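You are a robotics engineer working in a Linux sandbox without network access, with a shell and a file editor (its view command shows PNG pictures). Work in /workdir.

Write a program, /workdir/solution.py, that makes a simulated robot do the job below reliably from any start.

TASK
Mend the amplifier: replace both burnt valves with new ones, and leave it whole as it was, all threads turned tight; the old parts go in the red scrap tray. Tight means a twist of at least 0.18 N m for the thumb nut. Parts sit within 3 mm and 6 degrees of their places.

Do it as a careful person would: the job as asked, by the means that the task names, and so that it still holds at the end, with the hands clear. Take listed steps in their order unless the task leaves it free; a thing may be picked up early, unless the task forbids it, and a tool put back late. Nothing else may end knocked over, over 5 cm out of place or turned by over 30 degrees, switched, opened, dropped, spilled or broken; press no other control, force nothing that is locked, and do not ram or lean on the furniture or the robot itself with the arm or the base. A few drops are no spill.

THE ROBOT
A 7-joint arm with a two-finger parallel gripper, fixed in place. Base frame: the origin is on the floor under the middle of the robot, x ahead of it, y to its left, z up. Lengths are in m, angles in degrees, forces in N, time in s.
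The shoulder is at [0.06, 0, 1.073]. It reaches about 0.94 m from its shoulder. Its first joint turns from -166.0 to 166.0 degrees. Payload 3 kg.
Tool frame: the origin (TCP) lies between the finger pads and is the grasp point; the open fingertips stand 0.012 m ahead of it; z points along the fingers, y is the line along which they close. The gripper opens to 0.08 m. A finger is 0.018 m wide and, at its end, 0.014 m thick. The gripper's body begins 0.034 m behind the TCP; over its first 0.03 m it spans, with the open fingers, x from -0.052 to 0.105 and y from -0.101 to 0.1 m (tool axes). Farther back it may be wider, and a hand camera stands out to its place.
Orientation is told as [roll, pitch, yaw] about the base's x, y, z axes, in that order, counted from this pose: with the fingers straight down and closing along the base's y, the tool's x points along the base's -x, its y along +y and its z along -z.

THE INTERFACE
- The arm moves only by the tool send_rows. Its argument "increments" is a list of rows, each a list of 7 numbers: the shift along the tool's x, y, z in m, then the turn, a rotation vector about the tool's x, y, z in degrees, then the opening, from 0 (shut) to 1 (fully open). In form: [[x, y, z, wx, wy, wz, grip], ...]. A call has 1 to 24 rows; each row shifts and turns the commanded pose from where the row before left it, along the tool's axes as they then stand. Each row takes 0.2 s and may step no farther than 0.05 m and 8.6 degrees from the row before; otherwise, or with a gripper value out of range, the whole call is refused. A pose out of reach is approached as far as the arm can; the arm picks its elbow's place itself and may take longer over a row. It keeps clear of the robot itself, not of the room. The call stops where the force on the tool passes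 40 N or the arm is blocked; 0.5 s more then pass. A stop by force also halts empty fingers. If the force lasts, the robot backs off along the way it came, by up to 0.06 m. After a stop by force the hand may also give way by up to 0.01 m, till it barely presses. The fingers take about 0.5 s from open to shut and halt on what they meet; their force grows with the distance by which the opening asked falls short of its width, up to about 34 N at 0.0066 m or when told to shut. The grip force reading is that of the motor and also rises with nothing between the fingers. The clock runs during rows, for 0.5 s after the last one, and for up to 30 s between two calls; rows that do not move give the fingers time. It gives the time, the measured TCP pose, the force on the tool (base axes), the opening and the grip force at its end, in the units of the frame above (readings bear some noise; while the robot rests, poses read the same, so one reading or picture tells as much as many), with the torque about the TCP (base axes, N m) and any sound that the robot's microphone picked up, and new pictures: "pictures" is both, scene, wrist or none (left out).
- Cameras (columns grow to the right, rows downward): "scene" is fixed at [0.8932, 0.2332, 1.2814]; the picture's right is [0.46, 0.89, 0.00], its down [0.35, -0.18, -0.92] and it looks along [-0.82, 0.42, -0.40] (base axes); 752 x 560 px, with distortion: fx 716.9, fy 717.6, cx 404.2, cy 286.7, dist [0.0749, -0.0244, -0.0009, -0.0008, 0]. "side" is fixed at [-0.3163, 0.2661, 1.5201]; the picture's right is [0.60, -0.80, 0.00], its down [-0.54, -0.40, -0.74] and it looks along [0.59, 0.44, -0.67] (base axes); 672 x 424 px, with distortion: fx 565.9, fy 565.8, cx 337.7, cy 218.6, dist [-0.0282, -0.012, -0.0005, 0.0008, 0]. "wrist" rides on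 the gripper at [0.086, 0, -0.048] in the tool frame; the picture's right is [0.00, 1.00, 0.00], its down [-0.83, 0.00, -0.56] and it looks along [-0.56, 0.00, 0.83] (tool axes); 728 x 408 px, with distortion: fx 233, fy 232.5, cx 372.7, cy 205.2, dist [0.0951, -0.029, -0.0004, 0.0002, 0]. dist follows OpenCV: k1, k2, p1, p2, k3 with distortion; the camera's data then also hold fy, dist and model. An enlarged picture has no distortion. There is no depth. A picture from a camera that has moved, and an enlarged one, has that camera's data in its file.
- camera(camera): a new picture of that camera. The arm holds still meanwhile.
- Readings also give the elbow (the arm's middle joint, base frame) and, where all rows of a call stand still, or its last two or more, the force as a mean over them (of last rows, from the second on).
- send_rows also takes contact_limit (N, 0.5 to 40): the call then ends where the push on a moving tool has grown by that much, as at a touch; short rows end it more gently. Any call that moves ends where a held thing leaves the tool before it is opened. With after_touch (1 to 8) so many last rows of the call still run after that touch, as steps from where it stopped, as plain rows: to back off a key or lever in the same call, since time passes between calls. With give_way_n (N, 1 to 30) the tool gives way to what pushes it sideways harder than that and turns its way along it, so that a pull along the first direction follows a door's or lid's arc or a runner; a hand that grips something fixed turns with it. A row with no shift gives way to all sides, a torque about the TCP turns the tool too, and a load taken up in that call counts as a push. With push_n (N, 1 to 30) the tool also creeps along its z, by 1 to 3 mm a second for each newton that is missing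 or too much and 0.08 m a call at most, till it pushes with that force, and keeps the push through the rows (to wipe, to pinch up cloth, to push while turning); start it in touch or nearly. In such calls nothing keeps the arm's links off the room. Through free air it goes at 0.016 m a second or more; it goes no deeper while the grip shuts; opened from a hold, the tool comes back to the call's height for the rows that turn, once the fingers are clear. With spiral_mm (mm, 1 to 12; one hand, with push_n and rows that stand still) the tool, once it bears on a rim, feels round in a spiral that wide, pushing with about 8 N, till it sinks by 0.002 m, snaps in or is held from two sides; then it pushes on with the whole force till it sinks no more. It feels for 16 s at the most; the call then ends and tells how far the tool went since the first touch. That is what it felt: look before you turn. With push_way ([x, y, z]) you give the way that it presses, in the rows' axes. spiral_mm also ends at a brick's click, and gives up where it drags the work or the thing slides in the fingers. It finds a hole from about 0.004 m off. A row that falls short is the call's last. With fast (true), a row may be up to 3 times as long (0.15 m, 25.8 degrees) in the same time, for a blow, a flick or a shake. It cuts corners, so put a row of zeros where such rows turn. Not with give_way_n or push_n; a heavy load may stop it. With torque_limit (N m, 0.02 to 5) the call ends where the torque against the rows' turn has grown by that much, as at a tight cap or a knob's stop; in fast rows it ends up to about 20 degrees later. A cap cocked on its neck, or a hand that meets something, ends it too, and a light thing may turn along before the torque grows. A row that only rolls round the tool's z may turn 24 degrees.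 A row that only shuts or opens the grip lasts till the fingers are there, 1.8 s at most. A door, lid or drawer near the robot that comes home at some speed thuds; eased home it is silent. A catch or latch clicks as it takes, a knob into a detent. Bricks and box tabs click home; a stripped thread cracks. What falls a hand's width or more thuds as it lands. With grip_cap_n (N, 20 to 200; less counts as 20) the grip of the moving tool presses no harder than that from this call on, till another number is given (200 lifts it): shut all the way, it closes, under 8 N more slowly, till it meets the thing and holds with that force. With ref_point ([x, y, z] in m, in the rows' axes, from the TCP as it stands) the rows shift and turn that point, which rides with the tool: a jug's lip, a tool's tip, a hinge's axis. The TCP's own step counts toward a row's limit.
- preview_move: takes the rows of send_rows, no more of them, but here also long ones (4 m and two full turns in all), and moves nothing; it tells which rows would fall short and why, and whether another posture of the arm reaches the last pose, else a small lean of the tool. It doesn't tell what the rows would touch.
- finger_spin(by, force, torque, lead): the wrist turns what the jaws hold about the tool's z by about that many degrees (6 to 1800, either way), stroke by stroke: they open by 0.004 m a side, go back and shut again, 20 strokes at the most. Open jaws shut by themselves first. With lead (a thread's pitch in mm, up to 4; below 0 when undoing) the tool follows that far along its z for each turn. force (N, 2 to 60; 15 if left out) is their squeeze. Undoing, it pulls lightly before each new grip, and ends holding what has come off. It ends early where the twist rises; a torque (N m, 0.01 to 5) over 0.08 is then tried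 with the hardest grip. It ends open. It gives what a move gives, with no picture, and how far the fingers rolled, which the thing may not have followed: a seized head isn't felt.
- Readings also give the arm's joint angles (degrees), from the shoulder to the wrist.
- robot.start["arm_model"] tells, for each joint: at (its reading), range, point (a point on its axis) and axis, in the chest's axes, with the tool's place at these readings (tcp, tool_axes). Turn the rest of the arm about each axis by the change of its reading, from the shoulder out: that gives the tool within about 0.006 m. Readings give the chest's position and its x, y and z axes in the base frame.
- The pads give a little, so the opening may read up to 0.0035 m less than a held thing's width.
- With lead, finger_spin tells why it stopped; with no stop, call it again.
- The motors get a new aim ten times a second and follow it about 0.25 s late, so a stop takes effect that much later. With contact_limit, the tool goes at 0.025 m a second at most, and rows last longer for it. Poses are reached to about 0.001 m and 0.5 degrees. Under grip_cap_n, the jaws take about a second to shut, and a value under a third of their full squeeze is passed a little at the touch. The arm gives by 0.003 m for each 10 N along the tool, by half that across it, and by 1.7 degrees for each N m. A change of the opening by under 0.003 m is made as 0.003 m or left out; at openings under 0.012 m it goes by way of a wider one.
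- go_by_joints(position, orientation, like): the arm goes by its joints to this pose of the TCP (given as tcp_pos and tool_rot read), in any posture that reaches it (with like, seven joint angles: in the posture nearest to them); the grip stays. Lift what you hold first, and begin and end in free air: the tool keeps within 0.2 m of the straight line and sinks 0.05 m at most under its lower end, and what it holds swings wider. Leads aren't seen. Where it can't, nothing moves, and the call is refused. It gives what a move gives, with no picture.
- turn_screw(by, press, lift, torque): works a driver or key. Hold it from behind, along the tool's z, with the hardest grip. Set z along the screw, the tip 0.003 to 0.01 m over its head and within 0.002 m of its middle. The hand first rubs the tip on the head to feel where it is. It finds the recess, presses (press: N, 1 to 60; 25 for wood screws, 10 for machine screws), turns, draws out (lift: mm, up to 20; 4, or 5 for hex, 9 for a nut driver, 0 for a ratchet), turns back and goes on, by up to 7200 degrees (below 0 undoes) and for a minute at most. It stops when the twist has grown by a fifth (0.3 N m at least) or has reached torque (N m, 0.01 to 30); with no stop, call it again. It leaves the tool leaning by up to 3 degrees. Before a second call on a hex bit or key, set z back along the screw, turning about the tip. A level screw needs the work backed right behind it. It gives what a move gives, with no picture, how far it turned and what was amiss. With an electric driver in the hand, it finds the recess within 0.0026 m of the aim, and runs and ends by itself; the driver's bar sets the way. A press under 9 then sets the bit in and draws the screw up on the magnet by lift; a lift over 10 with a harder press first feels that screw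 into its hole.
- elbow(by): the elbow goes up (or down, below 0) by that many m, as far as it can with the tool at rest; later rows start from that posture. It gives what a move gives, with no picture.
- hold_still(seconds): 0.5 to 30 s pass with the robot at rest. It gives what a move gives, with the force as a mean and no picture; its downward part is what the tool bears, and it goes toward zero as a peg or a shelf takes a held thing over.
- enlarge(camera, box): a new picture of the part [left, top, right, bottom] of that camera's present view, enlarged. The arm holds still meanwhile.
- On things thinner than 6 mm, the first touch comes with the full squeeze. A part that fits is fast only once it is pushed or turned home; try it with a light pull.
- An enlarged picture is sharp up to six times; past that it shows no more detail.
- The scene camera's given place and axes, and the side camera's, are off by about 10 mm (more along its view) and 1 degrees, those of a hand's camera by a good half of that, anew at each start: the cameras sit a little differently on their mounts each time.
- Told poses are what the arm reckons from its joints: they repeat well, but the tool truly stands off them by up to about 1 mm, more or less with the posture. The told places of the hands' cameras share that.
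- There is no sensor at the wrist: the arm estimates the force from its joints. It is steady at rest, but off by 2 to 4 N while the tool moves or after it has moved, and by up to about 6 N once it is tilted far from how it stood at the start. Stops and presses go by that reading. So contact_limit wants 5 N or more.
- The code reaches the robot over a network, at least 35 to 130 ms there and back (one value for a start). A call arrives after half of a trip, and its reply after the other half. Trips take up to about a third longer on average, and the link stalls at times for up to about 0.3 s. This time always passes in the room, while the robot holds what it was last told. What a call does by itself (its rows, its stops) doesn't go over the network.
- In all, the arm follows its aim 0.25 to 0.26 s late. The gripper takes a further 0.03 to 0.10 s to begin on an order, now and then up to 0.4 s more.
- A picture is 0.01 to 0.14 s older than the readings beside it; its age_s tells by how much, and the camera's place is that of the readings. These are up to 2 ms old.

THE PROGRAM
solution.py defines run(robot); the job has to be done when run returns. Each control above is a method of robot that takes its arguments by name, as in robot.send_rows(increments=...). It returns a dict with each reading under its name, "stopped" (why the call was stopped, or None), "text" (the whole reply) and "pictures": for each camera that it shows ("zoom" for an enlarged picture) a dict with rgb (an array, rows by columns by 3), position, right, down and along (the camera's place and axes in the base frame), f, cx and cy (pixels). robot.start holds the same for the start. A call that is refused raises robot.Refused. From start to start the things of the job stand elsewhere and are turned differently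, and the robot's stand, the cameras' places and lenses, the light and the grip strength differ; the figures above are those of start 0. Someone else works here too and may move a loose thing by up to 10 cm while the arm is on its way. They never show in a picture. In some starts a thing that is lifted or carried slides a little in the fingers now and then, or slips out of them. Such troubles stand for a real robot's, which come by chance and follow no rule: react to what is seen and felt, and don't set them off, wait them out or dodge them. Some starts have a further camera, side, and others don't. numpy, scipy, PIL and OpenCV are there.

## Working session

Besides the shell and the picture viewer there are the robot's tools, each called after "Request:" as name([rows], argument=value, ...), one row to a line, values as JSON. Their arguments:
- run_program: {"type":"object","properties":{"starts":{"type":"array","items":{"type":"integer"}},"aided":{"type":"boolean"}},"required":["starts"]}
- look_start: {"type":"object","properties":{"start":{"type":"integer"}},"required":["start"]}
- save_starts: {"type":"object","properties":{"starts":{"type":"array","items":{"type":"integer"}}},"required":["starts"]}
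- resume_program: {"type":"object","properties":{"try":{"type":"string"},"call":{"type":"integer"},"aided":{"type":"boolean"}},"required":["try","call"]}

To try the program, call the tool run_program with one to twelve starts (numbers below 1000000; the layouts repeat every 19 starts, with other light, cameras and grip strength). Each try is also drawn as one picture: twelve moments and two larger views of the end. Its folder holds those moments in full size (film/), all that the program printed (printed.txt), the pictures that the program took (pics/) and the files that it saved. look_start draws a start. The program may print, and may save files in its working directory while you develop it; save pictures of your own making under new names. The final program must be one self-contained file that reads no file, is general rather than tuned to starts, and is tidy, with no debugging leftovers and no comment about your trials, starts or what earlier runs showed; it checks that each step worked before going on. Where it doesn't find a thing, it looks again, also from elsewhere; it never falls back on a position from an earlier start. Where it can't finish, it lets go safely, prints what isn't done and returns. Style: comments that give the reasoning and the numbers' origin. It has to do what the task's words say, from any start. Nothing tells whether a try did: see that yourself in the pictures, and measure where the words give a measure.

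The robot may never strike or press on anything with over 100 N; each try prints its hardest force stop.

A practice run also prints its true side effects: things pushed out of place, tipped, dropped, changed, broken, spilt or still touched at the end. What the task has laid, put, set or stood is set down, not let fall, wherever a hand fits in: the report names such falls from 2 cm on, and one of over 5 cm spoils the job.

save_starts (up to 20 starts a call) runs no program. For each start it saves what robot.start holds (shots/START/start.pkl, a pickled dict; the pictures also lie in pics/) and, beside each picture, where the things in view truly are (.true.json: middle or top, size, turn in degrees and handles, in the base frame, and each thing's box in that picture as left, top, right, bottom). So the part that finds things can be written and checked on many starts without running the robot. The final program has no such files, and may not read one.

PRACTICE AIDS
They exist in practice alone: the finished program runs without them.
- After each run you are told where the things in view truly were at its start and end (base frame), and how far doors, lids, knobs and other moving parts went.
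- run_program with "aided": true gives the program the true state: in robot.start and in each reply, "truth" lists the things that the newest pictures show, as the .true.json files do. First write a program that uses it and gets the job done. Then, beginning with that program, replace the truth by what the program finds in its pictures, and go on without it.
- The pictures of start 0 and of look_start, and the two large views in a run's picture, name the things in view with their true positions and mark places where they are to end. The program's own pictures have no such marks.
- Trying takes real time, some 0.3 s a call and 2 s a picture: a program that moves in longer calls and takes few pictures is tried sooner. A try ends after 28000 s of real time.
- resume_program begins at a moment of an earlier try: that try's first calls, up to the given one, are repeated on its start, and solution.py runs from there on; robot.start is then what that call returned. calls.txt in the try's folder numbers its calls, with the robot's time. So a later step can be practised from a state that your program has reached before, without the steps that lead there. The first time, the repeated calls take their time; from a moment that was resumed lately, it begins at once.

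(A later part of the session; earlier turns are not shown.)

```bash
cd /workdir/dev; cat p85_job.py
```

```text
# ---------------------------------------------------------------------------------------------
# Where each thing can be held, and where it can be put.
# ---------------------------------------------------------------------------------------------

UPRIGHTING = grasp_at([0, 0, 0.049], 2 * GLASS_RADIUS, 70, 180, 0.005)      # the usual grasp for it


def laid(flat, cost, steepest=30):
    """A valve that came upright is laid with its base down and its dome raised by some degrees."""
    floor = place(flat, VALVE_SKIN)[:, 2].min()
    turns = [(flat[1] @ rot_y(-raised), raised / 8) for raised in range(0, steepest + 1, 15)]
    return [((np.append(flat[0][:2], resting("old", floor * UP, R)[0][2]), R), cost + more) for R, more in turns]


class Porter(Handler):
    holder_home = None      # where the holder stood before it was moved aside

    def holds(self, name):
        """Pairs of grasps and of the poses that the thing may be taken to have."""
        pose = self.scene.poses[name]
        if name == "nut":
            return [(nut_grasps() + nut_end_grasps(), spun(pose, range(0, 360, 15)))]
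        if name == "bar":
            return [(bar_grasps(), [(pose, 0)])]
        if name == "holder":
            # At the end of its reach the hand has to lean; the jaws then tip the light block a little.
            tipped = [(chain(pose, (0.018 * (UP - rot_x(a) @ UP), rot_x(a))), abs(a) / 3) for a in (0, -8, 8)]
            return [(holder_grasps(), tipped)]
        if standing(pose):
            return [(top_grasps(range(-40, 41, 10)), spun(pose, range(0, 360, 15)))]
        # A lying valve is round, so the jaws may close a little off the level.
        return [(side_grasps(), spun(pose, range(-24, 25, 6), 0.1)),
                (end_grasps(), spun(pose, range(-48, 49, 8), 0.02))]

    def plan_move(self, name, goals):
        return cheapest([self.plan(name, grasps, starts, goals) for grasps, starts in self.holds(name)])

    def parking(self, name, avoid=None):
        """Places on the bare bench at which the hand has room; avoid are points to keep clear of."""
        yaws = self.front() + np.arange(0, 360, 30)
        if is_valve(name):
            # With its dome toward the robot, a valve is taken by a hand that leans away from it.
            turns = [(rot_z(yaw) @ rot_y(92), abs(wrap(yaw - self.front())) / 90) for yaw in yaws]
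            places = self.free_places(name, turns, 0.012, self.on_bench(0.10, -0.13), 96, avoid)
            later = self.rate(name, [(pose, UPRIGHTING) for pose, _ in places]) if places else []
            steepest = 75 if name == self.held else 30      # once it is held, the grasp is not free to choose
            return [pair for (pose, cost), more in zip(places, later) if np.isfinite(more)
                    for pair in laid(pose, cost + more, steepest)]
        if name == "holder":
            p, R = self.holder_home or self.scene.poses[name]
            turns = [(R @ rot_z(yaw), abs(yaw) / 30) for yaw in (0, -15, 15, 90)]
            places = [(pose, cost + self.uprighting_cost(pose))
                      for pose, cost in self.free_places(name, turns, 0.006, p, 80, avoid)]
            return [(pose, cost) for pose, cost in places if np.isfinite(cost)]
        if name == "bar":
            turns = [(rot_z(yaw), 0) for yaw in yaws]
            return self.free_places(name, turns, 0.012, self.on_bench(-0.14, -0.14), 60, avoid)
        # A hand that low turns the nut by 70 degrees at most, so righting it may take two moves. By its
        # centre of gravity it falls upright from 36 degrees, and onto its side from 115. Its top then
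        # had best face the robot.
        turns = [(rot_z(yaw) @ rot_y(tilt), cost + (tilt > 30) * abs(wrap(yaw - self.front())) / 45) for yaw in yaws
                 for tilt, cost in ((0, 0), (15, 3), (28, 6), (NUT_LEAN, 20), (90, 30), (110, 33), (180, 60))]
        return self.free_places(name, turns, 0.02, self.on_bench(-0.05, -0.115), 252, avoid)

    def uprighting_cost(self, holder):
        holes = [pose for x in HOLE_X for pose, _ in spun(lifted(holder, HOLDER_HEIGHT, x), range(0, 360, 30))]
        return self.rate("holder", [(hole, UPRIGHTING) for hole in holes]).min()

    def tray_places(self, name):
        tray, places = self.scene.poses["tray"], []
        solids = self.scene.solids(name, "bench")
        for x, y in ((-0.04, 0), (0.04, 0), (0, -0.025), (0, 0.025), (-0.02, -0.02), (0.02, 0.02), (0, 0)):
            for yaw in range(0, 360, 45):
                flat = resting("old", place(tray, [x, y, TRAY_FLOOR]), tray[1] @ rot_z(yaw) @ LYING)
                room = nearest(solids, place(flat, VALVE_SKIN) + 0.012 * UP).min()
                places += laid(flat, 2 * (x == y == 0) - 50 * room) if room > 0.005 else []
        return places

    def hole_places(self):
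        return [pair for hole in self.vacant(self.holes()) for pair in spun(hole, range(0, 360, 15))]

    def plan_stowing(self, name):
        goals = self.tray_places(name) if name in OLD else self.hole_places() if name in NEW else self.parking(name)
        return self.plan_move(name, goals)

    def stow(self, plan):
        self.take(plan)
        self.put_away()

    def put_away(self):
        """Get the held thing out of the hand: into the tray or the holder if it belongs there."""
        with contextlib.suppress(NoRoom):
            if self.held in OLD and self.refusals < 3:
                tool = self.carry(self.tray_places(self.held))
                self.check_from_hover("tray")
                return self.set_down(*tool)
            if self.held in NEW and self.refusals < 3:
                return self.stand_in_holder(self.hole_places())
        with contextlib.suppress(NoRoom):
            if self.refusals < 5:
                return self.set_down(*self.carry(self.parking(self.held)))
        self.let_go_here()

    def stand_in_holder(self, goals):
        """The leaning hand hides the holder from its camera, so the touch has to tell that it is in."""
        tool = self.carry(goals)
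        if abs(self.feel_in(*tool, SPIGOT_LENGTH, 8)) > 0.006:
            self.fail(tool, "holder", f"{self.held} does not go into it")
        self.release(tool)
        self.doubted["holder"] = self.scene.poses["holder"]     # feeling round may have dragged it

    def move_to(self, plan):
        if plan.name == "holder" and self.holder_home is None:
            self.holder_home = self.scene.poses["holder"]
        self.take(plan)
        self.set_down(*self.carry([(plan.goal, 0)]))

    def make_room(self, planner):
        """Move a loose thing away that keeps the planner from finding a plan. Tells whether it could."""
        loose = [name for name in ("bar", "nut", *NEW) if not self.mounted(name)]
        loose += ["holder"] if len(self.vacant(self.holes())) == 2 else []
        for names in [[name] for name in loose] + [loose]:
            self.scene.ignored = names
            wanted = planner()
            self.scene.ignored = []
            names = [name for name in names if wanted and name != wanted.name]
            if names:
                hand = np.vstack([HAND_BODY, *finger_points(wanted.grasp.width + 2 * wanted.grasp.gap)])
                hand = np.vstack([place(wanted.grasp.pose, hand), SKINS[kind(wanted.name)]])
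                hand = np.vstack([place(wanted.start, hand), place(wanted.goal, hand)])
                name = min(names, key=lambda name: nearest(SOLIDS[kind(name)](self.scene.poses[name]), hand).min())
                plan = self.plan_move(name, self.parking(name, avoid=hand))
                if plan:
                    self.move_to(plan)
                    return True
        return False

    def slides(self, name):
        """The poses nearby that a thing can be slid to, on its level and without meeting anything."""
        pose = self.scene.poses[name]
        centre = middle(name, pose)
        solids = self.scene.solids(name, "bench") + [lambda points: self.scene.inboard(points) - 0.03]
        ends = []
        for length, yaw, angle in itertools.product((0.02, 0.04, 0.065, 0.11), self.front() + np.arange(0, 360, 30),
                                                    range(-60, 61, 30) if name == "bar" else [0]):
            way = [chain((centre + k * length * direction(yaw), rot_z(k * angle)), (pose[0] - centre, pose[1]))
                   for k in np.linspace(0, 1, 9)]
            room = nearest(solids, np.array([place(step, SKINS[kind(name)]) for step in way]) + 0.003 * UP).min(1)
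            under = middle(name, way[-1]) + ring(0.015, 0.0, count=4)
            level = all(self.on_deck(point) == self.on_deck(centre) for point in under)
            if level and room.min() > min(room[0], 0.002) - 0.001:
                ends.append(way[-1])
        return ends

    def plan_dragging(self, name):
        """Fingertips on top of a thing, and a slide after which more of its steep grasps have room."""
        pose = self.scene.poses[name]
        floor = footing(name, pose)[2]
        tools = [(chain(start, grasp.pose), grasp)
                 for grasps, starts in self.holds(name) for start, _ in starts for grasp in grasps]
        steep = [grasp._replace(pose=chain(inverse(pose), tool)) for tool, grasp in tools if tool[1][2, 2] < -0.8
                 and place(tool, finger_points(grasp.width + 2 * grasp.gap))[..., 2].min() > floor]
        steep, ends = steep[::len(steep) // 40 + 1], [pose] + self.slides(name)
        costs = self.rate(name, list(itertools.product(ends, steep))).clip(0, 20).reshape(len(ends), -1).mean(1)
        # Where it takes more than one slide, room at the height of the hand's body shows the way.
        above = np.array([middle(name, end) + 0.05 * UP for end in ends])
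        costs -= 150 * nearest(self.scene.solids(name, "bench"), above).clip(0, 0.05)
        goals = [(ends[k], costs[k]) for k in np.argsort(costs)[:12] if costs[k] < costs[0] - 1]
        say('DRAGS', name, len(steep), len(ends), costs[0], np.sort(costs)[:3])
        top = place(pose, SKINS[kind(name)])
        top = top[top[:, 2] > top[:, 2].max() - 0.006]
        touches = [touch._replace(pose=chain(inverse(pose), touch.pose), cost=touch.cost + 50 * np.linalg.norm(offset))
                   for offset in 0.7 * (top - top.mean(0))[::max(1, len(top) // 8)]
                   for touch in fingertip_touches(top.mean(0) + offset)]
        return self.plan(name, touches, [(pose, 0)], goals)

    def drag_out(self, name):
        """Where the jaws can't get round a thing, the pads' rubber draws it over the wood. Tells whether it could."""
        plan = self.plan_dragging(name)
        if plan:
            (p, R), goal = chain(plan.start, plan.grasp.pose), chain(plan.goal, plan.grasp.pose)
            say('DRAG', name, 1000 * local(self.scene.frame, p), R[:, 2], 1000 * (goal[0] - p) @ self.scene.frame[1], rotvec(goal[1] @ R.T)[2])
            self.asked_opening = 0.0
            self.travel(p + HOVER * UP, R)
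            self.failed.append((p, R))      # should the thing not follow, the next try touches it elsewhere
            self.doubted[name] = plan.start
            if self.lower(p, R, beyond=0.008) < 0.012:
                self.doubted[name] = self.scene.poses[name] = plan.goal
                self.move([*goal[0][:2], self.p[2]], goal[1], 0.004, push_n=TOUCH, push_way=(R.T @ -UP).tolist())
            self.rise()
        return bool(plan)


# ---------------------------------------------------------------------------------------------
# The job. Each step is chosen from how things stand, so it goes on from any mishap.
# ---------------------------------------------------------------------------------------------

PITCH = 0.8             # mm, of the M5 stud
TIGHT = 0.30            # N m; well over the 0.18 asked for


def plugging_grasps():
    """From all sides of the mark; best with the hand camera, along the tool's x, over mark and arrow."""
    return [grasp._replace(pose=chain((np.zeros(3), rot_z(yaw)), grasp.pose),
                           cost=grasp.cost + angle_between(grasp.pose[1][:, 2], -UP) / 10
                           + 2 * ramp(abs(wrap(yaw - 180)), 45, 75))
            for grasp in top_grasps(range(-40, 41, 10))[::2] for yaw in range(0, 360, 15)]


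class Job(Porter):
    def __init__(self, robot):
        self.plugged = set()    # new valves that have snapped in
        self.cleared = set()    # new valves that were laid out in the open
        self.marked = set()     # standing ones whose pose tells where the mark is
        self.tight = False
        super().__init__(robot)

    def note(self, reply):
        """A pop is a valve leaving its socket. It can't be seen which one, so both are plugged in anew."""
        if "pop" in reply["text"]:
            self.plugged.clear()
        return super().note(reply)

    def take(self, plan):
        for names in (self.plugged, self.cleared, self.marked):
            names.discard(plan.name)
        pulling, others = is_valve(plan.name) and self.mounted(plan.name), set(self.plugged)
        super().take(plan)
        if pulling:             # then the pop was its own
            self.plugged = others

    # The nut

    def spin(self, **arguments):
        """The jaws open between the strokes, so the nut does not count as held meanwhile."""
        self.held = None
        reply = self.note(self.robot.finger_spin(force=20, **arguments))
        self.scene.poses["nut"] = lifted(*self.seats("nut"), np.clip(self.nut_height(), 0, THREAD))
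        say('spin', 1000 * self.nut_height())
        return reply["stopped"] or ""

    def reseat(self, p):
        """The hand creeps up or down the nut by up to 0.5 mm a stroke, so it is put back between calls."""
        self.open_jaws()
        self.move(p, down(self.here()[6]))

    def nut_height(self):
        return self.held_pose()[0][2] - self.amp(z=NUT_SEAT)[2]

    def plan_nut(self):
        """Straight down on the nut and on the stud, for the wrist has to turn it."""
        starts, goals = (spun(pose, range(0, 360, 15)) for pose in (self.scene.poses["nut"], *self.seats("nut")))
        return self.plan("nut", nut_grasps()[:1], starts, starts if self.mounted("nut") else goals)

    def nut_is_free(self):
        """On its thread it resists a pull of 3.5 mm with 12 N, about half of what would tip the amplifier."""
        self.set_opening(0.0)
        z = self.p[2]
        self.shift(0.0035 * UP)
        risen = self.p[2] - z
        say('free?', 1000 * risen, self.force)
        self.shift(-0.0035 * UP)
        return risen > 0.0025

    def take_nut_off(self, plan):
        self.grip(plan)
        p, turned, self.tight = self.p, 0.0, False
        while "come off" not in self.spin(by=-1800, torque=1.0, lead=-PITCH):
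            turned += max(360, abs(self.reply["fingers rolled"])) / 360 * PITCH / 1000
            self.reseat(p + min(turned, THREAD) * UP)
            # The strokes' own light pulls miss a nut that is off but binds a little.
            if turned > 0.75 * THREAD and self.nut_is_free():
                break
            if turned > 2 * THREAD:
                raise Mishap("nut", "it has not come off")
        self.hold("nut")
        self.set_opening(0.0)
        self.lift(STUD_TOP - NUT_SEAT + 0.009 - self.nut_height())
        self.step_out()
        self.put_away()

    def put_nut_on(self, plan):
        self.take(plan)
        p, R = self.carry(spun(*self.seats("nut"), range(0, 360, 15)))
        self.check_from_hover("bar")
        if abs(self.feel_in(p + THREAD * UP, R, STUD_TOP - NUT_SEAT - THREAD, 4)) > 0.004:
            self.fail((p, R), "bar", "the nut does not go onto the stud")
        tight = self.screw_down(np.append(self.p[:2], p[2] + 0.005))
        self.rise()
        self.scene.poses["nut"], = self.seats("nut")
        top = self.amp(z=NUT_SEAT + NUT_HEIGHT)
        felt = self.feel_top(top, 0.009) if tight else None
        say('top', felt and 1000 * (felt - top[2]))
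        if felt is None or abs(felt - top[2]) > 0.002:
            raise Mishap("nut", "it has not come down tight on the bar")
        self.tight = True

    def screw_down(self, p):
        """It takes six turns, made in short calls. Tells whether the nut got tight.

        Fingertips that reach the bar turn it and lever the valves out. At p they are 8 mm over it,
        and still on 7 mm of the nut's head when that is down.
        """
        for angle in [360] + [720] * 6:
            stopped = self.spin(by=angle, torque=TIGHT, lead=PITCH)
            self.reseat(p)
            if stopped and "twist" not in stopped:
                break
            if stopped and self.prove_tight():
                return True
        return False

    def prove_tight(self):
        """Turn the nut on with the full grip and read the twist, which has 0.06 N m of noise."""
        idle = np.mean([self.note(self.robot.hold_still(seconds=0.5))["torque"][2] for _ in range(3)])
        self.set_opening(0.0)
        twists = [0.0]
        while len(twists) < 14 and min(twists[-2:]) < TIGHT:
            self.send([[0, 0, 0, 0, 0, 3.0]])
            twists.append(self.reply["torque"][2] - idle)
        say('twists', idle, np.round(twists, 2))
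        self.open_jaws()
        return min(twists[-2:]) >= TIGHT

    # The bar

    def bar_goals(self):
        """The way round that it was is preferred, though its ends look alike."""
        return spun(*self.seats("bar"), (0, 180), 0.1)

    def plan_bar(self):
        return self.plan("bar", bar_grasps()[:2], [(self.scene.poses["bar"], 0)], self.bar_goals())

    def put_bar_on(self, plan):
        self.take(plan)
        tool = self.carry(self.bar_goals())
        self.check_from_hover("amp")
        if abs(self.feel_in(*tool, STUD_TOP - POST_TOP, 4)) > 0.004:
            self.fail(tool, "amp", "the bar does not go down onto its post")
        self.release(tool)

    def handy(self, name):
        """Whether the bar or the nut stands on the bench so that it can be taken and put on."""
        p, R = self.scene.poses[name]
        planner = self.plan_nut if name == "nut" else self.plan_bar
        return R[2, 2] > 0.995 and p[2] < self.scene.bench + 0.002 and bool(planner())

    # The new valves

    def plan_uprighting(self, names):
        """A lying valve goes into the holder; if the hand is cramped there, first out into the open."""
        upright = cheapest([self.plan_stowing(name) for name in names])
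        if upright and upright.cost < 6:
            return upright
        clearing = cheapest([self.plan_move(name, self.parking(name)) for name in names if name not in self.cleared])
        return upright if upright and (clearing is None or upright.cost < clearing.cost + 4) else clearing

    def upright(self, plan):
        if standing(plan.goal):
            return self.stow(plan)
        self.move_to(plan)
        self.cleared.add(plan.name)

    def seek_mark(self, name):
        """If the mark faces a side from which nothing can be seen, a third of a turn brings it round."""
        if self.locate_mark(name):
            return self.marked.add(name)
        plan = self.plan_move(name, spun(self.scene.poses[name], (-120, 120)))
        if plan is None:
            raise GiveUp("the white mark was not found")
        self.stand_anew(plan)

    def stand_anew(self, plan):
        self.take(plan)
        self.stand_in_holder([(plan.goal, 0)])

    def socket_goals(self, name):
        return [(socket, 0) for socket in self.vacant(self.sockets(), but=name)]

    def plan_plugging(self, name):
        return self.plan(name, plugging_grasps(), [(self.scene.poses[name], 0)], self.socket_goals(name))

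    def plan_turning(self, name):
        """The hand that suits the socket may not suit the valve as it stands; it then stands it anew."""
        grasps = plugging_grasps()
        costs = np.min([self.rate(name, [(socket, grasp) for grasp in grasps])
                        for socket, _ in self.socket_goals(name)], 0)
        costs += [grasp.cost for grasp in grasps]
        best = np.argsort(costs)[:30]
        goals = [(pose, np.min(costs[best] + self.rate(name, [(pose, grasps[k]) for k in best])))
                 for hole in self.vacant(self.holes(), but=name) for pose, _ in spun(hole, range(0, 360, 30))]
        return self.plan_move(name, [(pose, 2 * cost) for pose, cost in goals if np.isfinite(cost)])

    def plug_in(self, plan):
        name = plan.name
        self.take(plan)
        tool = self.carry(self.socket_goals(name))
        self.check_from_hover("amp")
        if self.feel_in(*tool, SPIGOT_LENGTH, 4) < 0.010:
            self.push_home()
        if not self.snapped:
            self.fail(tool, "amp", f"{name} does not snap into its socket")
        self.plugged.add(name)
        self.release(tool)
        del self.doubted[name]

    # What comes next

    def plan_holder_back(self):
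        p, R = self.holder_home
        solids = self.scene.solids("holder", "bench")
        goals = [((p + [x, y, 0], R), 100 * np.hypot(x, y)) for x in (0, -0.012, 0.012) for y in (0, -0.012, 0.012)]
        goals = [(pose, cost) for pose, cost in goals if nearest(solids, place(pose, SKINS["holder"])).min() > 0.003]
        return self.plan_move("holder", goals)

    def holder_away(self):
        """Whether it was moved aside and is not yet back, to within half of what would be out of place."""
        if self.holder_home is None or "holder" not in self.scene.poses:
            return self.holder_home is not None
        shift, turned = chain(inverse(self.holder_home), self.scene.poses["holder"])
        return bool(np.linalg.norm(shift) > 0.025 or abs(heading(turned[:, 0])) > 15)

    def strays(self):
        """The parts that have come off the amplifier, but do not lie as they should."""
        return [name for name in ("nut", "bar", *OLD)
                if not (self.mounted(name) or (self.scrapped(name) if name in OLD else self.handy(name)))]

    def steps(self):
        """What could be done next, the most pressing first, as pairs of a planner and a doer of its plan."""
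        def stowing(names):
            return [(functools.partial(self.plan_stowing, name), self.stow) for name in names]

        poses = self.scene.poses
        loose = [name for name in ("nut", "bar", *OLD, *NEW) if not self.mounted(name)]
        litter = [name for name in loose if self.on_deck(middle(name, poses[name]))]
        fresh = [name for name in NEW if name not in self.plugged]
        lying = [name for name in fresh if not standing(poses[name])]
        steps = stowing(self.strays())
        if set(litter) & set(NEW):
            steps.append((lambda: self.plan_uprighting(set(litter) & set(NEW)), self.upright))
        # Taking apart. A mounted part also comes off again if something lies under it.
        if "nut" not in loose:
            steps += [(self.plan_nut, self.take_nut_off)] if fresh or not self.tight else []
        elif fresh or litter:
            valves = [name for name in OLD if name not in loose] + (sorted(self.plugged) if litter else [])
            steps += stowing(valves if "bar" in loose else ["bar"])
        if steps:
            return steps
        # Putting together
        for name in fresh:
            if name in self.marked:
                return [(lambda: self.plan_plugging(name), self.plug_in),
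                        (lambda: self.plan_turning(name), self.stand_anew)]
            if name not in lying:
                return [(lambda: name, self.seek_mark)]
        if lying:
            steps = [(lambda: self.plan_uprighting(lying), self.upright)]
            if self.cleared:    # one lies in the open, so it is at the holder that the hand lacks room
                steps.append((lambda: self.plan_move("holder", self.parking("holder")), self.move_to))
            return steps
        if "bar" in loose:
            return [(self.plan_bar, self.put_bar_on)]
        if "nut" in loose:
            return [(self.plan_nut, self.put_nut_on)]
        return [(self.plan_holder_back, self.move_to)] if self.holder_away() else []

    def advance(self, steps):
        """Do the first step that there is room for, if need be with less to spare; else make room.

        A finger that grazes something only stops the hand, but after two failed tries, making room
        comes before that risk.
        """
        def do_step():
            for planner, doer in steps:
                if plan := planner():
                    doer(plan)
                    return True
            return False

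        def make_room():
            stuck = self.strays() or [name for name in NEW if self.caution < 1 and not standing(self.scene.poses[name])]
            return (any(self.make_room(planner) for planner, _ in steps) or any(map(self.drag_out, stuck))
                    or any(self.make_room(functools.partial(self.plan_dragging, name)) for name in stuck))

        second, third = (0.3, do_step), (1.0, make_room)
        for self.caution, action in ((1.0, do_step), *((second, third) if len(self.failed) < 2 else (third, second)),
                                     (0.3, make_room)):
            if action():
                return
        raise GiveUp("the hand has no room for the next step")

    def look_again(self):
        """The things that others rest on or are found by come first."""
        for name in sorted(self.doubted, key=lambda name: name not in ("amp", "holder", "tray")):
            if name != self.held:
                self.find_again(name, self.doubted[name])
                del self.doubted[name]
                self.marked.discard(name)
                if not self.mounted(name):
                    self.plugged.discard(name)

    def mend(self):
        self.survey()
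        # The job takes 10 to 14 steps; the rest is for mending mishaps.
        for _ in range(50):
            try:
                self.caution = 1.0
                self.look_again()
                if self.held:
                    self.put_away()
                elif steps := self.steps():
                    self.advance(steps)
                else:
                    self.check_tray(OLD)
                    if not self.steps():
                        return
            except (Mishap, NoRoom) as trouble:
                print(trouble)
                say('MISHAP', trouble)
                if isinstance(trouble, Mishap) and trouble.name in self.scene.poses:
                    self.doubted[trouble.name] = self.scene.poses[trouble.name]
                with contextlib.suppress(Mishap):
                    self.back_off()
        raise GiveUp("too many steps went wrong")

    def left_undone(self):
        if "amp" not in self.scene.poses:
            return ["the whole job"]
        wants = [(self.scrapped(name), f"{name} is not in the tray") for name in OLD]
        wants += [(name in self.plugged, f"{name} is not plugged in") for name in NEW]
        wants += [(self.mounted("bar"), "the bar is not on"), (self.tight, "the nut is not back on tight"),
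                  (not self.holder_away(), "the holder is not back in its place")]
        return [lack for done, lack in wants if not done]


def run(robot):
    job = Job(robot)
    try:
        job.mend()
        print("The amplifier is mended.")
        say('DONE')
    except (GiveUp, NoRoom, Mishap, robot.Refused) as trouble:
        print(f"Giving up: {trouble}.")
        say('GIVEUP', trouble, _tb.format_exc()[-900:])
        with contextlib.suppress(GiveUp, NoRoom, Mishap, robot.Refused):
            if job.held:
                job.put_away()
        with contextlib.suppress(Mishap, robot.Refused):
            job.let_go_here() if job.held else job.back_off()
        print("Not done: " + "; ".join(job.left_undone()))
```

```bash
cd /workdir/dev; sed -n 1,135p p40_things.py; cat p60_plan.py
```

```text
# ---------------------------------------------------------------------------------------------
# The things of the job, each in a frame of its own. Sizes were measured in enlarged pictures.
# ---------------------------------------------------------------------------------------------

BENCH_GUESS = 0.74      # the usual height of a workbench; the pictures then measure it
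ORIGIN = np.zeros(3), np.eye(3)

# Amplifier: origin on the bench under the stud, x along the bar, y away from the front panel.
DECK, SOCKET_TOP, POST_TOP, STUD_TOP = 0.054, 0.060, 0.130, 0.150
SOCKET_X = (-0.038, 0.038)
DECK_FRONT, DECK_BACK, DECK_HALF = -0.038, 0.122, 0.150
ARROW_TIP, ARROW_BASE, ARROW_HALF, ARROW_TOP = -0.0187, -0.0276, 0.005, 0.0546
# Bar and nut: origin in the middle of the underside.
BAR_HALF, BAR_THICKNESS, BAR_HOLE = (0.056, 0.016), 0.008, 0.0102
NUT_RADIUS, NUT_HEIGHT, NUT_FACE, NUT_HOLE = 0.013, 0.015, 0.0124, 0.0032
NUT_NECK, NECK_RADIUS, NUT_LEAN = 0.005, 0.0065, 42.0      # at that tilt it rests on both rims
NUT_SEAT = POST_TOP + BAR_THICKNESS
# Valve: origin in the underside of its base, z toward the dome, x toward the white mark.
BASE_RADIUS, BASE_HEIGHT, GLASS_RADIUS, VALVE_TOP = 0.016, 0.020, 0.0143, 0.072
PINS_RADIUS, PINS_LENGTH, SPIGOT_LENGTH = 0.010, 0.011, 0.014
DOME_CENTRE = VALVE_TOP - GLASS_RADIUS
# Holder and tray: origin in the middle of the underside, x along the long side.
HOLDER_HALF, HOLDER_HEIGHT, HOLDER_HOLE, HOLE_X = (0.065, 0.028), 0.024, 0.011, (-0.034, 0.034)
TRAY_HALF, TRAY_HEIGHT, TRAY_FLOOR, TRAY_WALL = (0.085, 0.0625), 0.032, 0.004, 0.004
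# Instruction card: origin at the right end of its foot, leaning back along y.
CARD_WIDTH, CARD_LENGTH, CARD_LEAN = 0.42, 0.30, 20.0
CLUTTER_HEIGHT = 0.040      # taken for other things on the bench; guitar parts stand up to 35 mm


def lifted(pose, z, x=0.0):
    return place(pose, [x, 0.0, z]), pose[1]


def amp_solids(pose):
    return [box(pose, [-DECK_HALF, DECK_FRONT, 0], [DECK_HALF, DECK_BACK, DECK]),
            box(pose, [-0.125, -0.056, 0.010], [0.045, DECK_FRONT, 0.040]),         # knobs
            box(pose, [-0.131, 0.074, DECK], [-0.068, 0.102, 0.106]),               # transformers: core, bells
            box(pose, [-0.126, 0.060, DECK], [-0.074, 0.116, 0.100]),
            box(pose, [0.059, 0.073, DECK], [0.139, 0.103, 0.120]),
            box(pose, [0.066, 0.056, DECK], [0.133, 0.120, 0.112]),
            cylinder(pose, 0.018, DECK, 0.106, 0.022, 0.092), cylinder(pose, 0.013, DECK, 0.105, -0.030, 0.095),
            cylinder(pose, 0.0052, DECK, POST_TOP), cylinder(pose, 0.0025, DECK, STUD_TOP),
            *[cylinder(pose, BASE_RADIUS, DECK, SOCKET_TOP, x) for x in SOCKET_X]]


def bar_solids(pose):
    return [box(pose, [-BAR_HALF[0], -BAR_HALF[1], 0], [*BAR_HALF, BAR_THICKNESS])]


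def nut_solids(pose):
    return [cylinder(pose, NUT_RADIUS, NUT_NECK, NUT_HEIGHT), cylinder(pose, NECK_RADIUS, 0, NUT_NECK)]


def valve_solids(pose):
    return [cylinder(pose, BASE_RADIUS, 0, BASE_HEIGHT), capsule(pose, GLASS_RADIUS, BASE_HEIGHT, DOME_CENTRE),
            cylinder(pose, PINS_RADIUS, -SPIGOT_LENGTH, 0)]


def holder_solids(pose):
    return [box(pose, [-HOLDER_HALF[0], -HOLDER_HALF[1], 0], [*HOLDER_HALF, HOLDER_HEIGHT])]


def tray_solids(pose):
    x, y = TRAY_HALF
    outside = box(pose, [-x, -y, 0], [x, y, TRAY_HEIGHT])
    inside = box(pose, [TRAY_WALL - x, TRAY_WALL - y, TRAY_FLOOR], [x - TRAY_WALL, y - TRAY_WALL, 1.0])
    return [lambda points: np.maximum(outside(points), -inside(points))]


def card_face(pose):
    return pose[0], pose[1] @ rot_x(-CARD_LEAN)


def card_solids(pose):
    return [box(card_face(pose), [-CARD_WIDTH, 0, -0.01], [0, 0.15, CARD_LENGTH])]


SOLIDS = dict(amp=amp_solids, bar=bar_solids, nut=nut_solids, old=valve_solids, new=valve_solids,
              holder=holder_solids, tray=tray_solids, card=card_solids)


def kind(name):
    return name.split()[0]


def prism(loop, height):
    return np.vstack([loop, loop + height * UP])


VALVE_SKIN = np.vstack([ring(r, z, count=12) for r, z in (
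    (0.004, -SPIGOT_LENGTH), (PINS_RADIUS, -PINS_LENGTH), (BASE_RADIUS, 0), (BASE_RADIUS, 0.01),
    (BASE_RADIUS, BASE_HEIGHT), (GLASS_RADIUS, 0.033), (GLASS_RADIUS, 0.045), (GLASS_RADIUS, DOME_CENTRE),
    (0.010, VALVE_TOP - 0.004), (0.003, VALVE_TOP))])
NUT_SKIN = np.vstack([ring(r, z, count=12) for r, z in (
    (NECK_RADIUS, 0), (NUT_RADIUS, NUT_NECK), (NUT_RADIUS, NUT_HEIGHT))])
SKINS = dict(old=VALVE_SKIN, new=VALVE_SKIN, nut=NUT_SKIN,
             bar=prism(subdivide(rounded_rectangle(*BAR_HALF, 0.002, 0), 0.008), BAR_THICKNESS),
             holder=prism(subdivide(rounded_rectangle(*HOLDER_HALF, 0.001, 0), 0.008), HOLDER_HEIGHT))


# Outlines depend on the eye's place in the thing's frame. Each is a loop of points, its contrast
# and, if only a part of it can be trusted, a test for that part.

def deck_outlines(eye):
    arrows = [(np.array([[x, ARROW_TIP, ARROW_TOP], [x - ARROW_HALF, ARROW_BASE, ARROW_TOP],
                         [x + ARROW_HALF, ARROW_BASE, ARROW_TOP]]), REDDER) for x in SOCKET_X]
    half_depth = (DECK_BACK - DECK_FRONT) / 2
    deck = rounded_rectangle(DECK_HALF, half_depth, 0.001, DECK) + [0, DECK_FRONT + half_depth, 0]
    return arrows + [(deck, None, lambda p: p[:, 1] < 0.04)]


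def bar_outlines(eye):
    body = prism(rounded_rectangle(*BAR_HALF, 0.006, 0.0), BAR_THICKNESS)

    def near_rim(x):        # the far rim has the hole's own brown wall beside it, and no contrast
        return lambda p: np.sum((p - [x, 0, 0])[:, :2] * unit(eye - [x, 0, 0])[:2], 1) > -0.001

    return [(silhouette(body, eye), None)] + [(ring(BAR_HOLE, BAR_THICKNESS, x), None, near_rim(x)) for x in SOCKET_X]


def nut_face_outlines(eye):
    return [(ring(NUT_FACE, NUT_HEIGHT), YELLOWER), (ring(NUT_HOLE, NUT_HEIGHT), -YELLOWER)]


def nut_outlines(eye):
    """Head and neck where they stand out against the background, and the hole unless seen at a slant."""
    def beside(solid):
        return lambda p: solid(p + np.linspace(-0.02, 0.02, 21)[:, None, None] * unit(eye - p)).min(0) > 0.0005

    head, neck = nut_solids(ORIGIN)
    return [(silhouette(prism(ring(NUT_RADIUS, NUT_NECK), NUT_HEIGHT - NUT_NECK), eye), -GREYER, beside(neck)),
            (silhouette(prism(ring(NECK_RADIUS, 0.0), NUT_NECK), eye), -GREYER, beside(head)),
            (ring(NUT_HOLE, NUT_HEIGHT * (eye[2] > 0)), DARKER, lambda p: np.abs(unit(eye - p)[:, 2]) > 0.4)]



# ---------------------------------------------------------------------------------------------
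# Choosing a grasp: it has to have room and be within reach both where a thing is and where it goes.
# ---------------------------------------------------------------------------------------------

# pose: the tool in the thing's frame, closing along its y; gap: each open finger's distance from it.
Grasp = namedtuple("Grasp", "pose width gap cost")
# start and goal are the thing's poses; cost is the sum of all that is not ideal about them.
Plan = namedtuple("Plan", "name grasp start goal cost")

FINGER_ROOM = 0.0015    # what is left of the pictures' and the arm's errors, 1 mm each
BODY_ROOM = 0.005       # the hand's body is known less well


def grasp_at(point, width, pitch=0.0, flip=0, rise=0.0, gap=0.005, cost=0.0):
    """A grasp that comes down the thing's z, or leans toward its x by pitch; rise makes it shallow."""
    R = rot_y(-pitch) @ down(flip)
    return Grasp((np.array(point) - rise * R[:, 2], R), width, gap, cost)


def side_grasps():
    """Across a lying valve's glass or base. The pads reach at least 4 mm past its middle."""
    return [grasp_at([0, 0, along], 2 * radius, pitch, flip, rise, gap, a + b + c + abs(pitch - 70) / 30)
            for along, radius, a in ((0.040, GLASS_RADIUS, 0), (0.032, GLASS_RADIUS, 0.2), (0.049, GLASS_RADIUS, 0.3),
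                                     (0.055, GLASS_RADIUS, 1.5), (0.010, BASE_RADIUS, 1))
            for rise, b in ((-0.001, 0), (0.002, 0.3), (0.005, 1), (0.008, 2.5))
            for gap, c in ((0.005, 0), (0.0025, 1.5))
            for pitch in range(40, 141, 10) for flip in (0, 180)]


def end_grasps():
    """From a lying valve's dome to the rim of its base, for one that has no room at its sides.

    End to end it is 86 mm, more than the jaws open, but 18 to 25 degrees askew it is 74 mm. With
    the pads' middle 19.5 mm off its origin, both touch 4 mm inside their edge and miss the pins.
    """
    grasps = []
    for skew in (18, 25):
        for side in (-120, -90, -60, 60, 90, 120):      # where the rim is touched; 0 is on top
            outward, _, closing = (rot_z(180 + side) @ rot_y(-skew)).T
            low = -BASE_RADIUS * np.sin(np.radians(skew))
            high = DOME_CENTRE * closing[2] + GLASS_RADIUS
            along = unit([1, 0, 0] - closing[0] * closing)
            for y in (closing, -closing):
                R = np.column_stack([np.cross(y, along), y, along])
                corner = np.abs(outward @ R).sum() - 1      # a pad set corner first juts out farther
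                p = (0.0198 + 0.006 * corner) * outward + (low + high) / 2 * closing
                grasps += [Grasp((p - rise * along, R), high - low, (FULL_OPENING - high + low) / 2, 5 * corner + cost)
                           for rise, cost in ((0.0, 4.0), (0.003, 4.3), (0.006, 5.5)) if rise < 0.005 or abs(side) > 60]
    return grasps


def top_grasps(pitches):
    """Over a standing valve's dome. The deeper it is held, the farther it can slide without falling."""
    return [grasp_at([0, 0, z], 2 * GLASS_RADIUS, pitch, flip, gap=0.0055, cost=cost)
            for pitch in pitches for z, cost in ((0.044, 0), (0.050, 1), (0.057, 3)) for flip in (0, 180)]


def holder_grasps():
    return [grasp_at([x, 0, z], 2 * HOLDER_HALF[1], pitch, flip, 0.0, gap, 30 * abs(x) + abs(pitch) / 15 + a + b)
            for x in np.arange(-5, 6) * 0.011 for pitch in (-30, -15, 0, 15, 30) for flip in (0, 180)
            for z, a in ((0.019, 0), (0.024, 1)) for gap, b in ((0.006, 0), (0.003, 1.5))]


def bar_grasps():
    """Across its width. The first two come straight down on its middle, 2 mm short of its underside."""
    return [grasp_at([x, 0, 0.004], 2 * BAR_HALF[1], pitch, flip, 0.0098 + 0.00012 * abs(pitch), gap,
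                     80 * abs(x) + abs(pitch) / 10 + cost)
            for x in (0, -0.016, 0.016, -0.032, 0.032, -0.046, 0.046) for pitch in (0, -15, 15, -30, 30, -45, 45)
            for gap, cost in ((0.008, 0), (0.003, 2)) for flip in (0, 180)]


def nut_grasps():
    """Across its head, from any side, with the pads at least 4 mm past its widest part.

    The first comes straight down, 3 mm short of its underside.
    """
    return [grasp_at([0, 0, 0.010], 2 * NUT_RADIUS, pitch, flip, rise, gap, pitch / 30 + a + b)
            for pitch in range(0, 181, 10) for rise, a in ((0.0048, 0), (0.007, 0.5), (0.009, 2), (0.011, 3))
            for gap, b in ((0.009, 0), (0.003, 2)) for flip in (0, 180)
            if FINGERTIP - rise + 0.005 * abs(direction(pitch)[0]) > 0.004]


def nut_end_grasps():
    """From its top to its underside, for a nut on its side that has no room round its head."""
    poses = [chain(([0, 0, NUT_HEIGHT / 2], rot_x(90)), grasp_at([0, 0, 0], NUT_HEIGHT, rise=0.003, flip=flip).pose)
             for flip in (0, 180)]
    return [Grasp(pose, NUT_HEIGHT, gap, cost) for pose in poses for gap, cost in ((0.007, 3), (0.003, 5))]


def fingertip_touches(point):
    """The shut fingertips on a point, flat or with one edge, at any yaw."""
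    touches = []
    for about, angle in [(rot_x, 0), *itertools.product((rot_x, rot_y), (-40, -20, 20, 40))]:
        R = about(angle) @ down(0)
        tips = finger_points(0.0).reshape(-1, 3) @ R.T
        lowest = tips[tips[:, 2] < tips[:, 2].min() + 0.0005].mean(0)
        touches += [Grasp(chain((point, rot_z(yaw)), (-lowest, R)), 0.0, 0.0, abs(angle) / 15)
                    for yaw in range(0, 360, 30)]
    return touches


def spun(pose, angles, cost=0.0):
    """A round thing's pose, turned about its own axis, as (pose, cost) pairs; cost is per degree."""
    return [((pose[0], pose[1] @ rot_z(angle)), cost * abs(angle)) for angle in angles]


def cheapest(plans):
    return min((plan for plan in plans if plan), key=lambda plan: plan.cost, default=None)


def resting(sort, point, R):
    """The pose in which a thing rests on the level of point, with its middle over that point."""
    skin = SKINS[sort] @ R.T
    middle = (skin.min(0) + skin.max(0)) / 2
    return point - [middle[0], middle[1], skin[:, 2].min()], R


class Planner(Mover):
    caution = 1.0           # the share of these two rooms that is insisted on

    def rate(self, name, pairs):
        """The cost of each (thing's pose, grasp) pair; infinite where there is no room or no reach."""
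        p, R = (np.array(column) for column in zip(*[chain(pose, grasp.pose) for pose, grasp in pairs]))
        opening = np.array([grasp.width + 2 * grasp.gap for _, grasp in pairs])
        solids = self.scene.solids(name)
        # The hand feels its way down, so its fingertips need no room over the bench itself.
        beside = self.scene.solids(name, "bench") + [lambda points: points[..., 2] - self.scene.bench + FINGER_ROOM]
        fingers, body, wrist = np.zeros(len(p)), np.full(len(p), -np.inf), np.zeros(len(p))
        for value in np.unique(opening):
            these = opening == value
            fingers[these] = self.gaps(p[these], R[these], finger_points(value).reshape(-1, 3), beside)
        left = fingers > self.caution * FINGER_ROOM
        if left.any():
            body[left] = self.gaps(p[left], R[left], HAND_BODY, solids)
        for height in (0.0, HOVER):
            left = body > self.caution * BODY_ROOM
            if left.any():
                q, reached = self.kin.solve(p[left] + height * UP, R[left])
                gaps = self.body_gaps(p[left] + height * UP, R[left], q, solids)
                body[left] = np.where(reached, np.minimum(body[left], gaps), -np.inf)
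                ahead, aside = wrist_bend(q)
                wrist[left] += ramp(ahead, 15, -5) * (1 + np.abs(aside) / 10)
        lean = angle_between(R[:, :, 2], -UP)
        # finger_spin and every later turn are better off with the wrist away from its end stops.
        twist = wrap(lean_and_twist(R)[1] - self.kin.easiest_twist(p))
        cost = (3 * ramp(fingers, 0.005, FINGER_ROOM) ** 2 + 3 * ramp(body, 0.020, BODY_ROOM) ** 2
                + (lean / 60) ** 2 + (twist / 200) ** 2 + wrist + 6 * self.tried(p, R))
        return np.where(body > self.caution * BODY_ROOM, cost, np.inf)

    def plan(self, name, grasps, starts, goals):
        """The best way to take a thing to one of its goals, or None. Starts and goals are (pose, cost)."""
        if not goals:
            return None
        first = self.rate(name, [(pose, grasp) for grasp in grasps for pose, _ in starts]).reshape(len(grasps), -1)
        first += np.add.outer([grasp.cost for grasp in grasps], [cost for _, cost in starts])
        goal_costs, order = np.array([cost for _, cost in goals]), np.argsort(first.min(1))
        best = None
        # The grasps that suit the start best are tried at the goals, some 200 pairs at a time.
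        for batch in np.array_split(order, min(len(order), len(order) * len(goals) // 200 + 1))[:60]:
            if first[batch].min() + goal_costs.min() >= (best.cost if best else np.inf):
                break
            total = self.rate(name, [(pose, grasps[k]) for k in batch for pose, _ in goals]).reshape(len(batch), -1)
            total += np.add.outer(first[batch].min(1), goal_costs)
            if total.min() < (best.cost if best else np.inf):
                k, goal = np.unravel_index(total.argmin(), total.shape)
                best = Plan(name, grasps[batch[k]], starts[first[batch[k]].argmin()][0], goals[goal][0], total.min())
        return best

    def free_places(self, name, turns, room, near, count, avoid=None):
        """(pose, cost) pairs for a thing on bare bench, with room round it, the nearest to a point first."""
        sort = kind(name)
        points = plane(self.scene.frame, (-0.36, 0.50), (-0.34, 0.16), 0.0, 0.015).reshape(-1, 3)
        distance = np.linalg.norm((points - self.kin.shoulder)[:, :2], axis=1)
        solids = self.scene.solids(name, "bench") + [self.scene.inboard]
        if avoid is not None:
            tree = spatial.cKDTree(avoid)
            solids.append(lambda points: tree.query(points)[0] - 0.006)
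        # Between 0.33 and 0.76 m from the shoulder, the hand can point straight down at any yaw.
        points = points[(distance > 0.33) & (distance < 0.76) & (nearest(solids, points + 0.01 * UP) > room)]
        # Round things may roll when they are let go.
        brink = 10 * ramp(self.scene.inboard(points), 0.07, 0.02) * (sort in ("new", "nut"))
        places = []
        for R, turn_cost in turns:
            p = points + resting(sort, np.zeros(3), R)[0]
            gaps = self.gaps(p, np.broadcast_to(R, (len(p), 3, 3)), SKINS[sort], solids)
            cost = turn_cost + 10 * np.linalg.norm(points - near, axis=1) + 3 * ramp(gaps, AMPLE, room) + brink
            places += [((p[k], R), cost[k]) for k in np.argsort(cost) if gaps[k] > room][:max(3, count // len(turns))]
        return sorted(places, key=lambda pair: pair[1])[:count]
```

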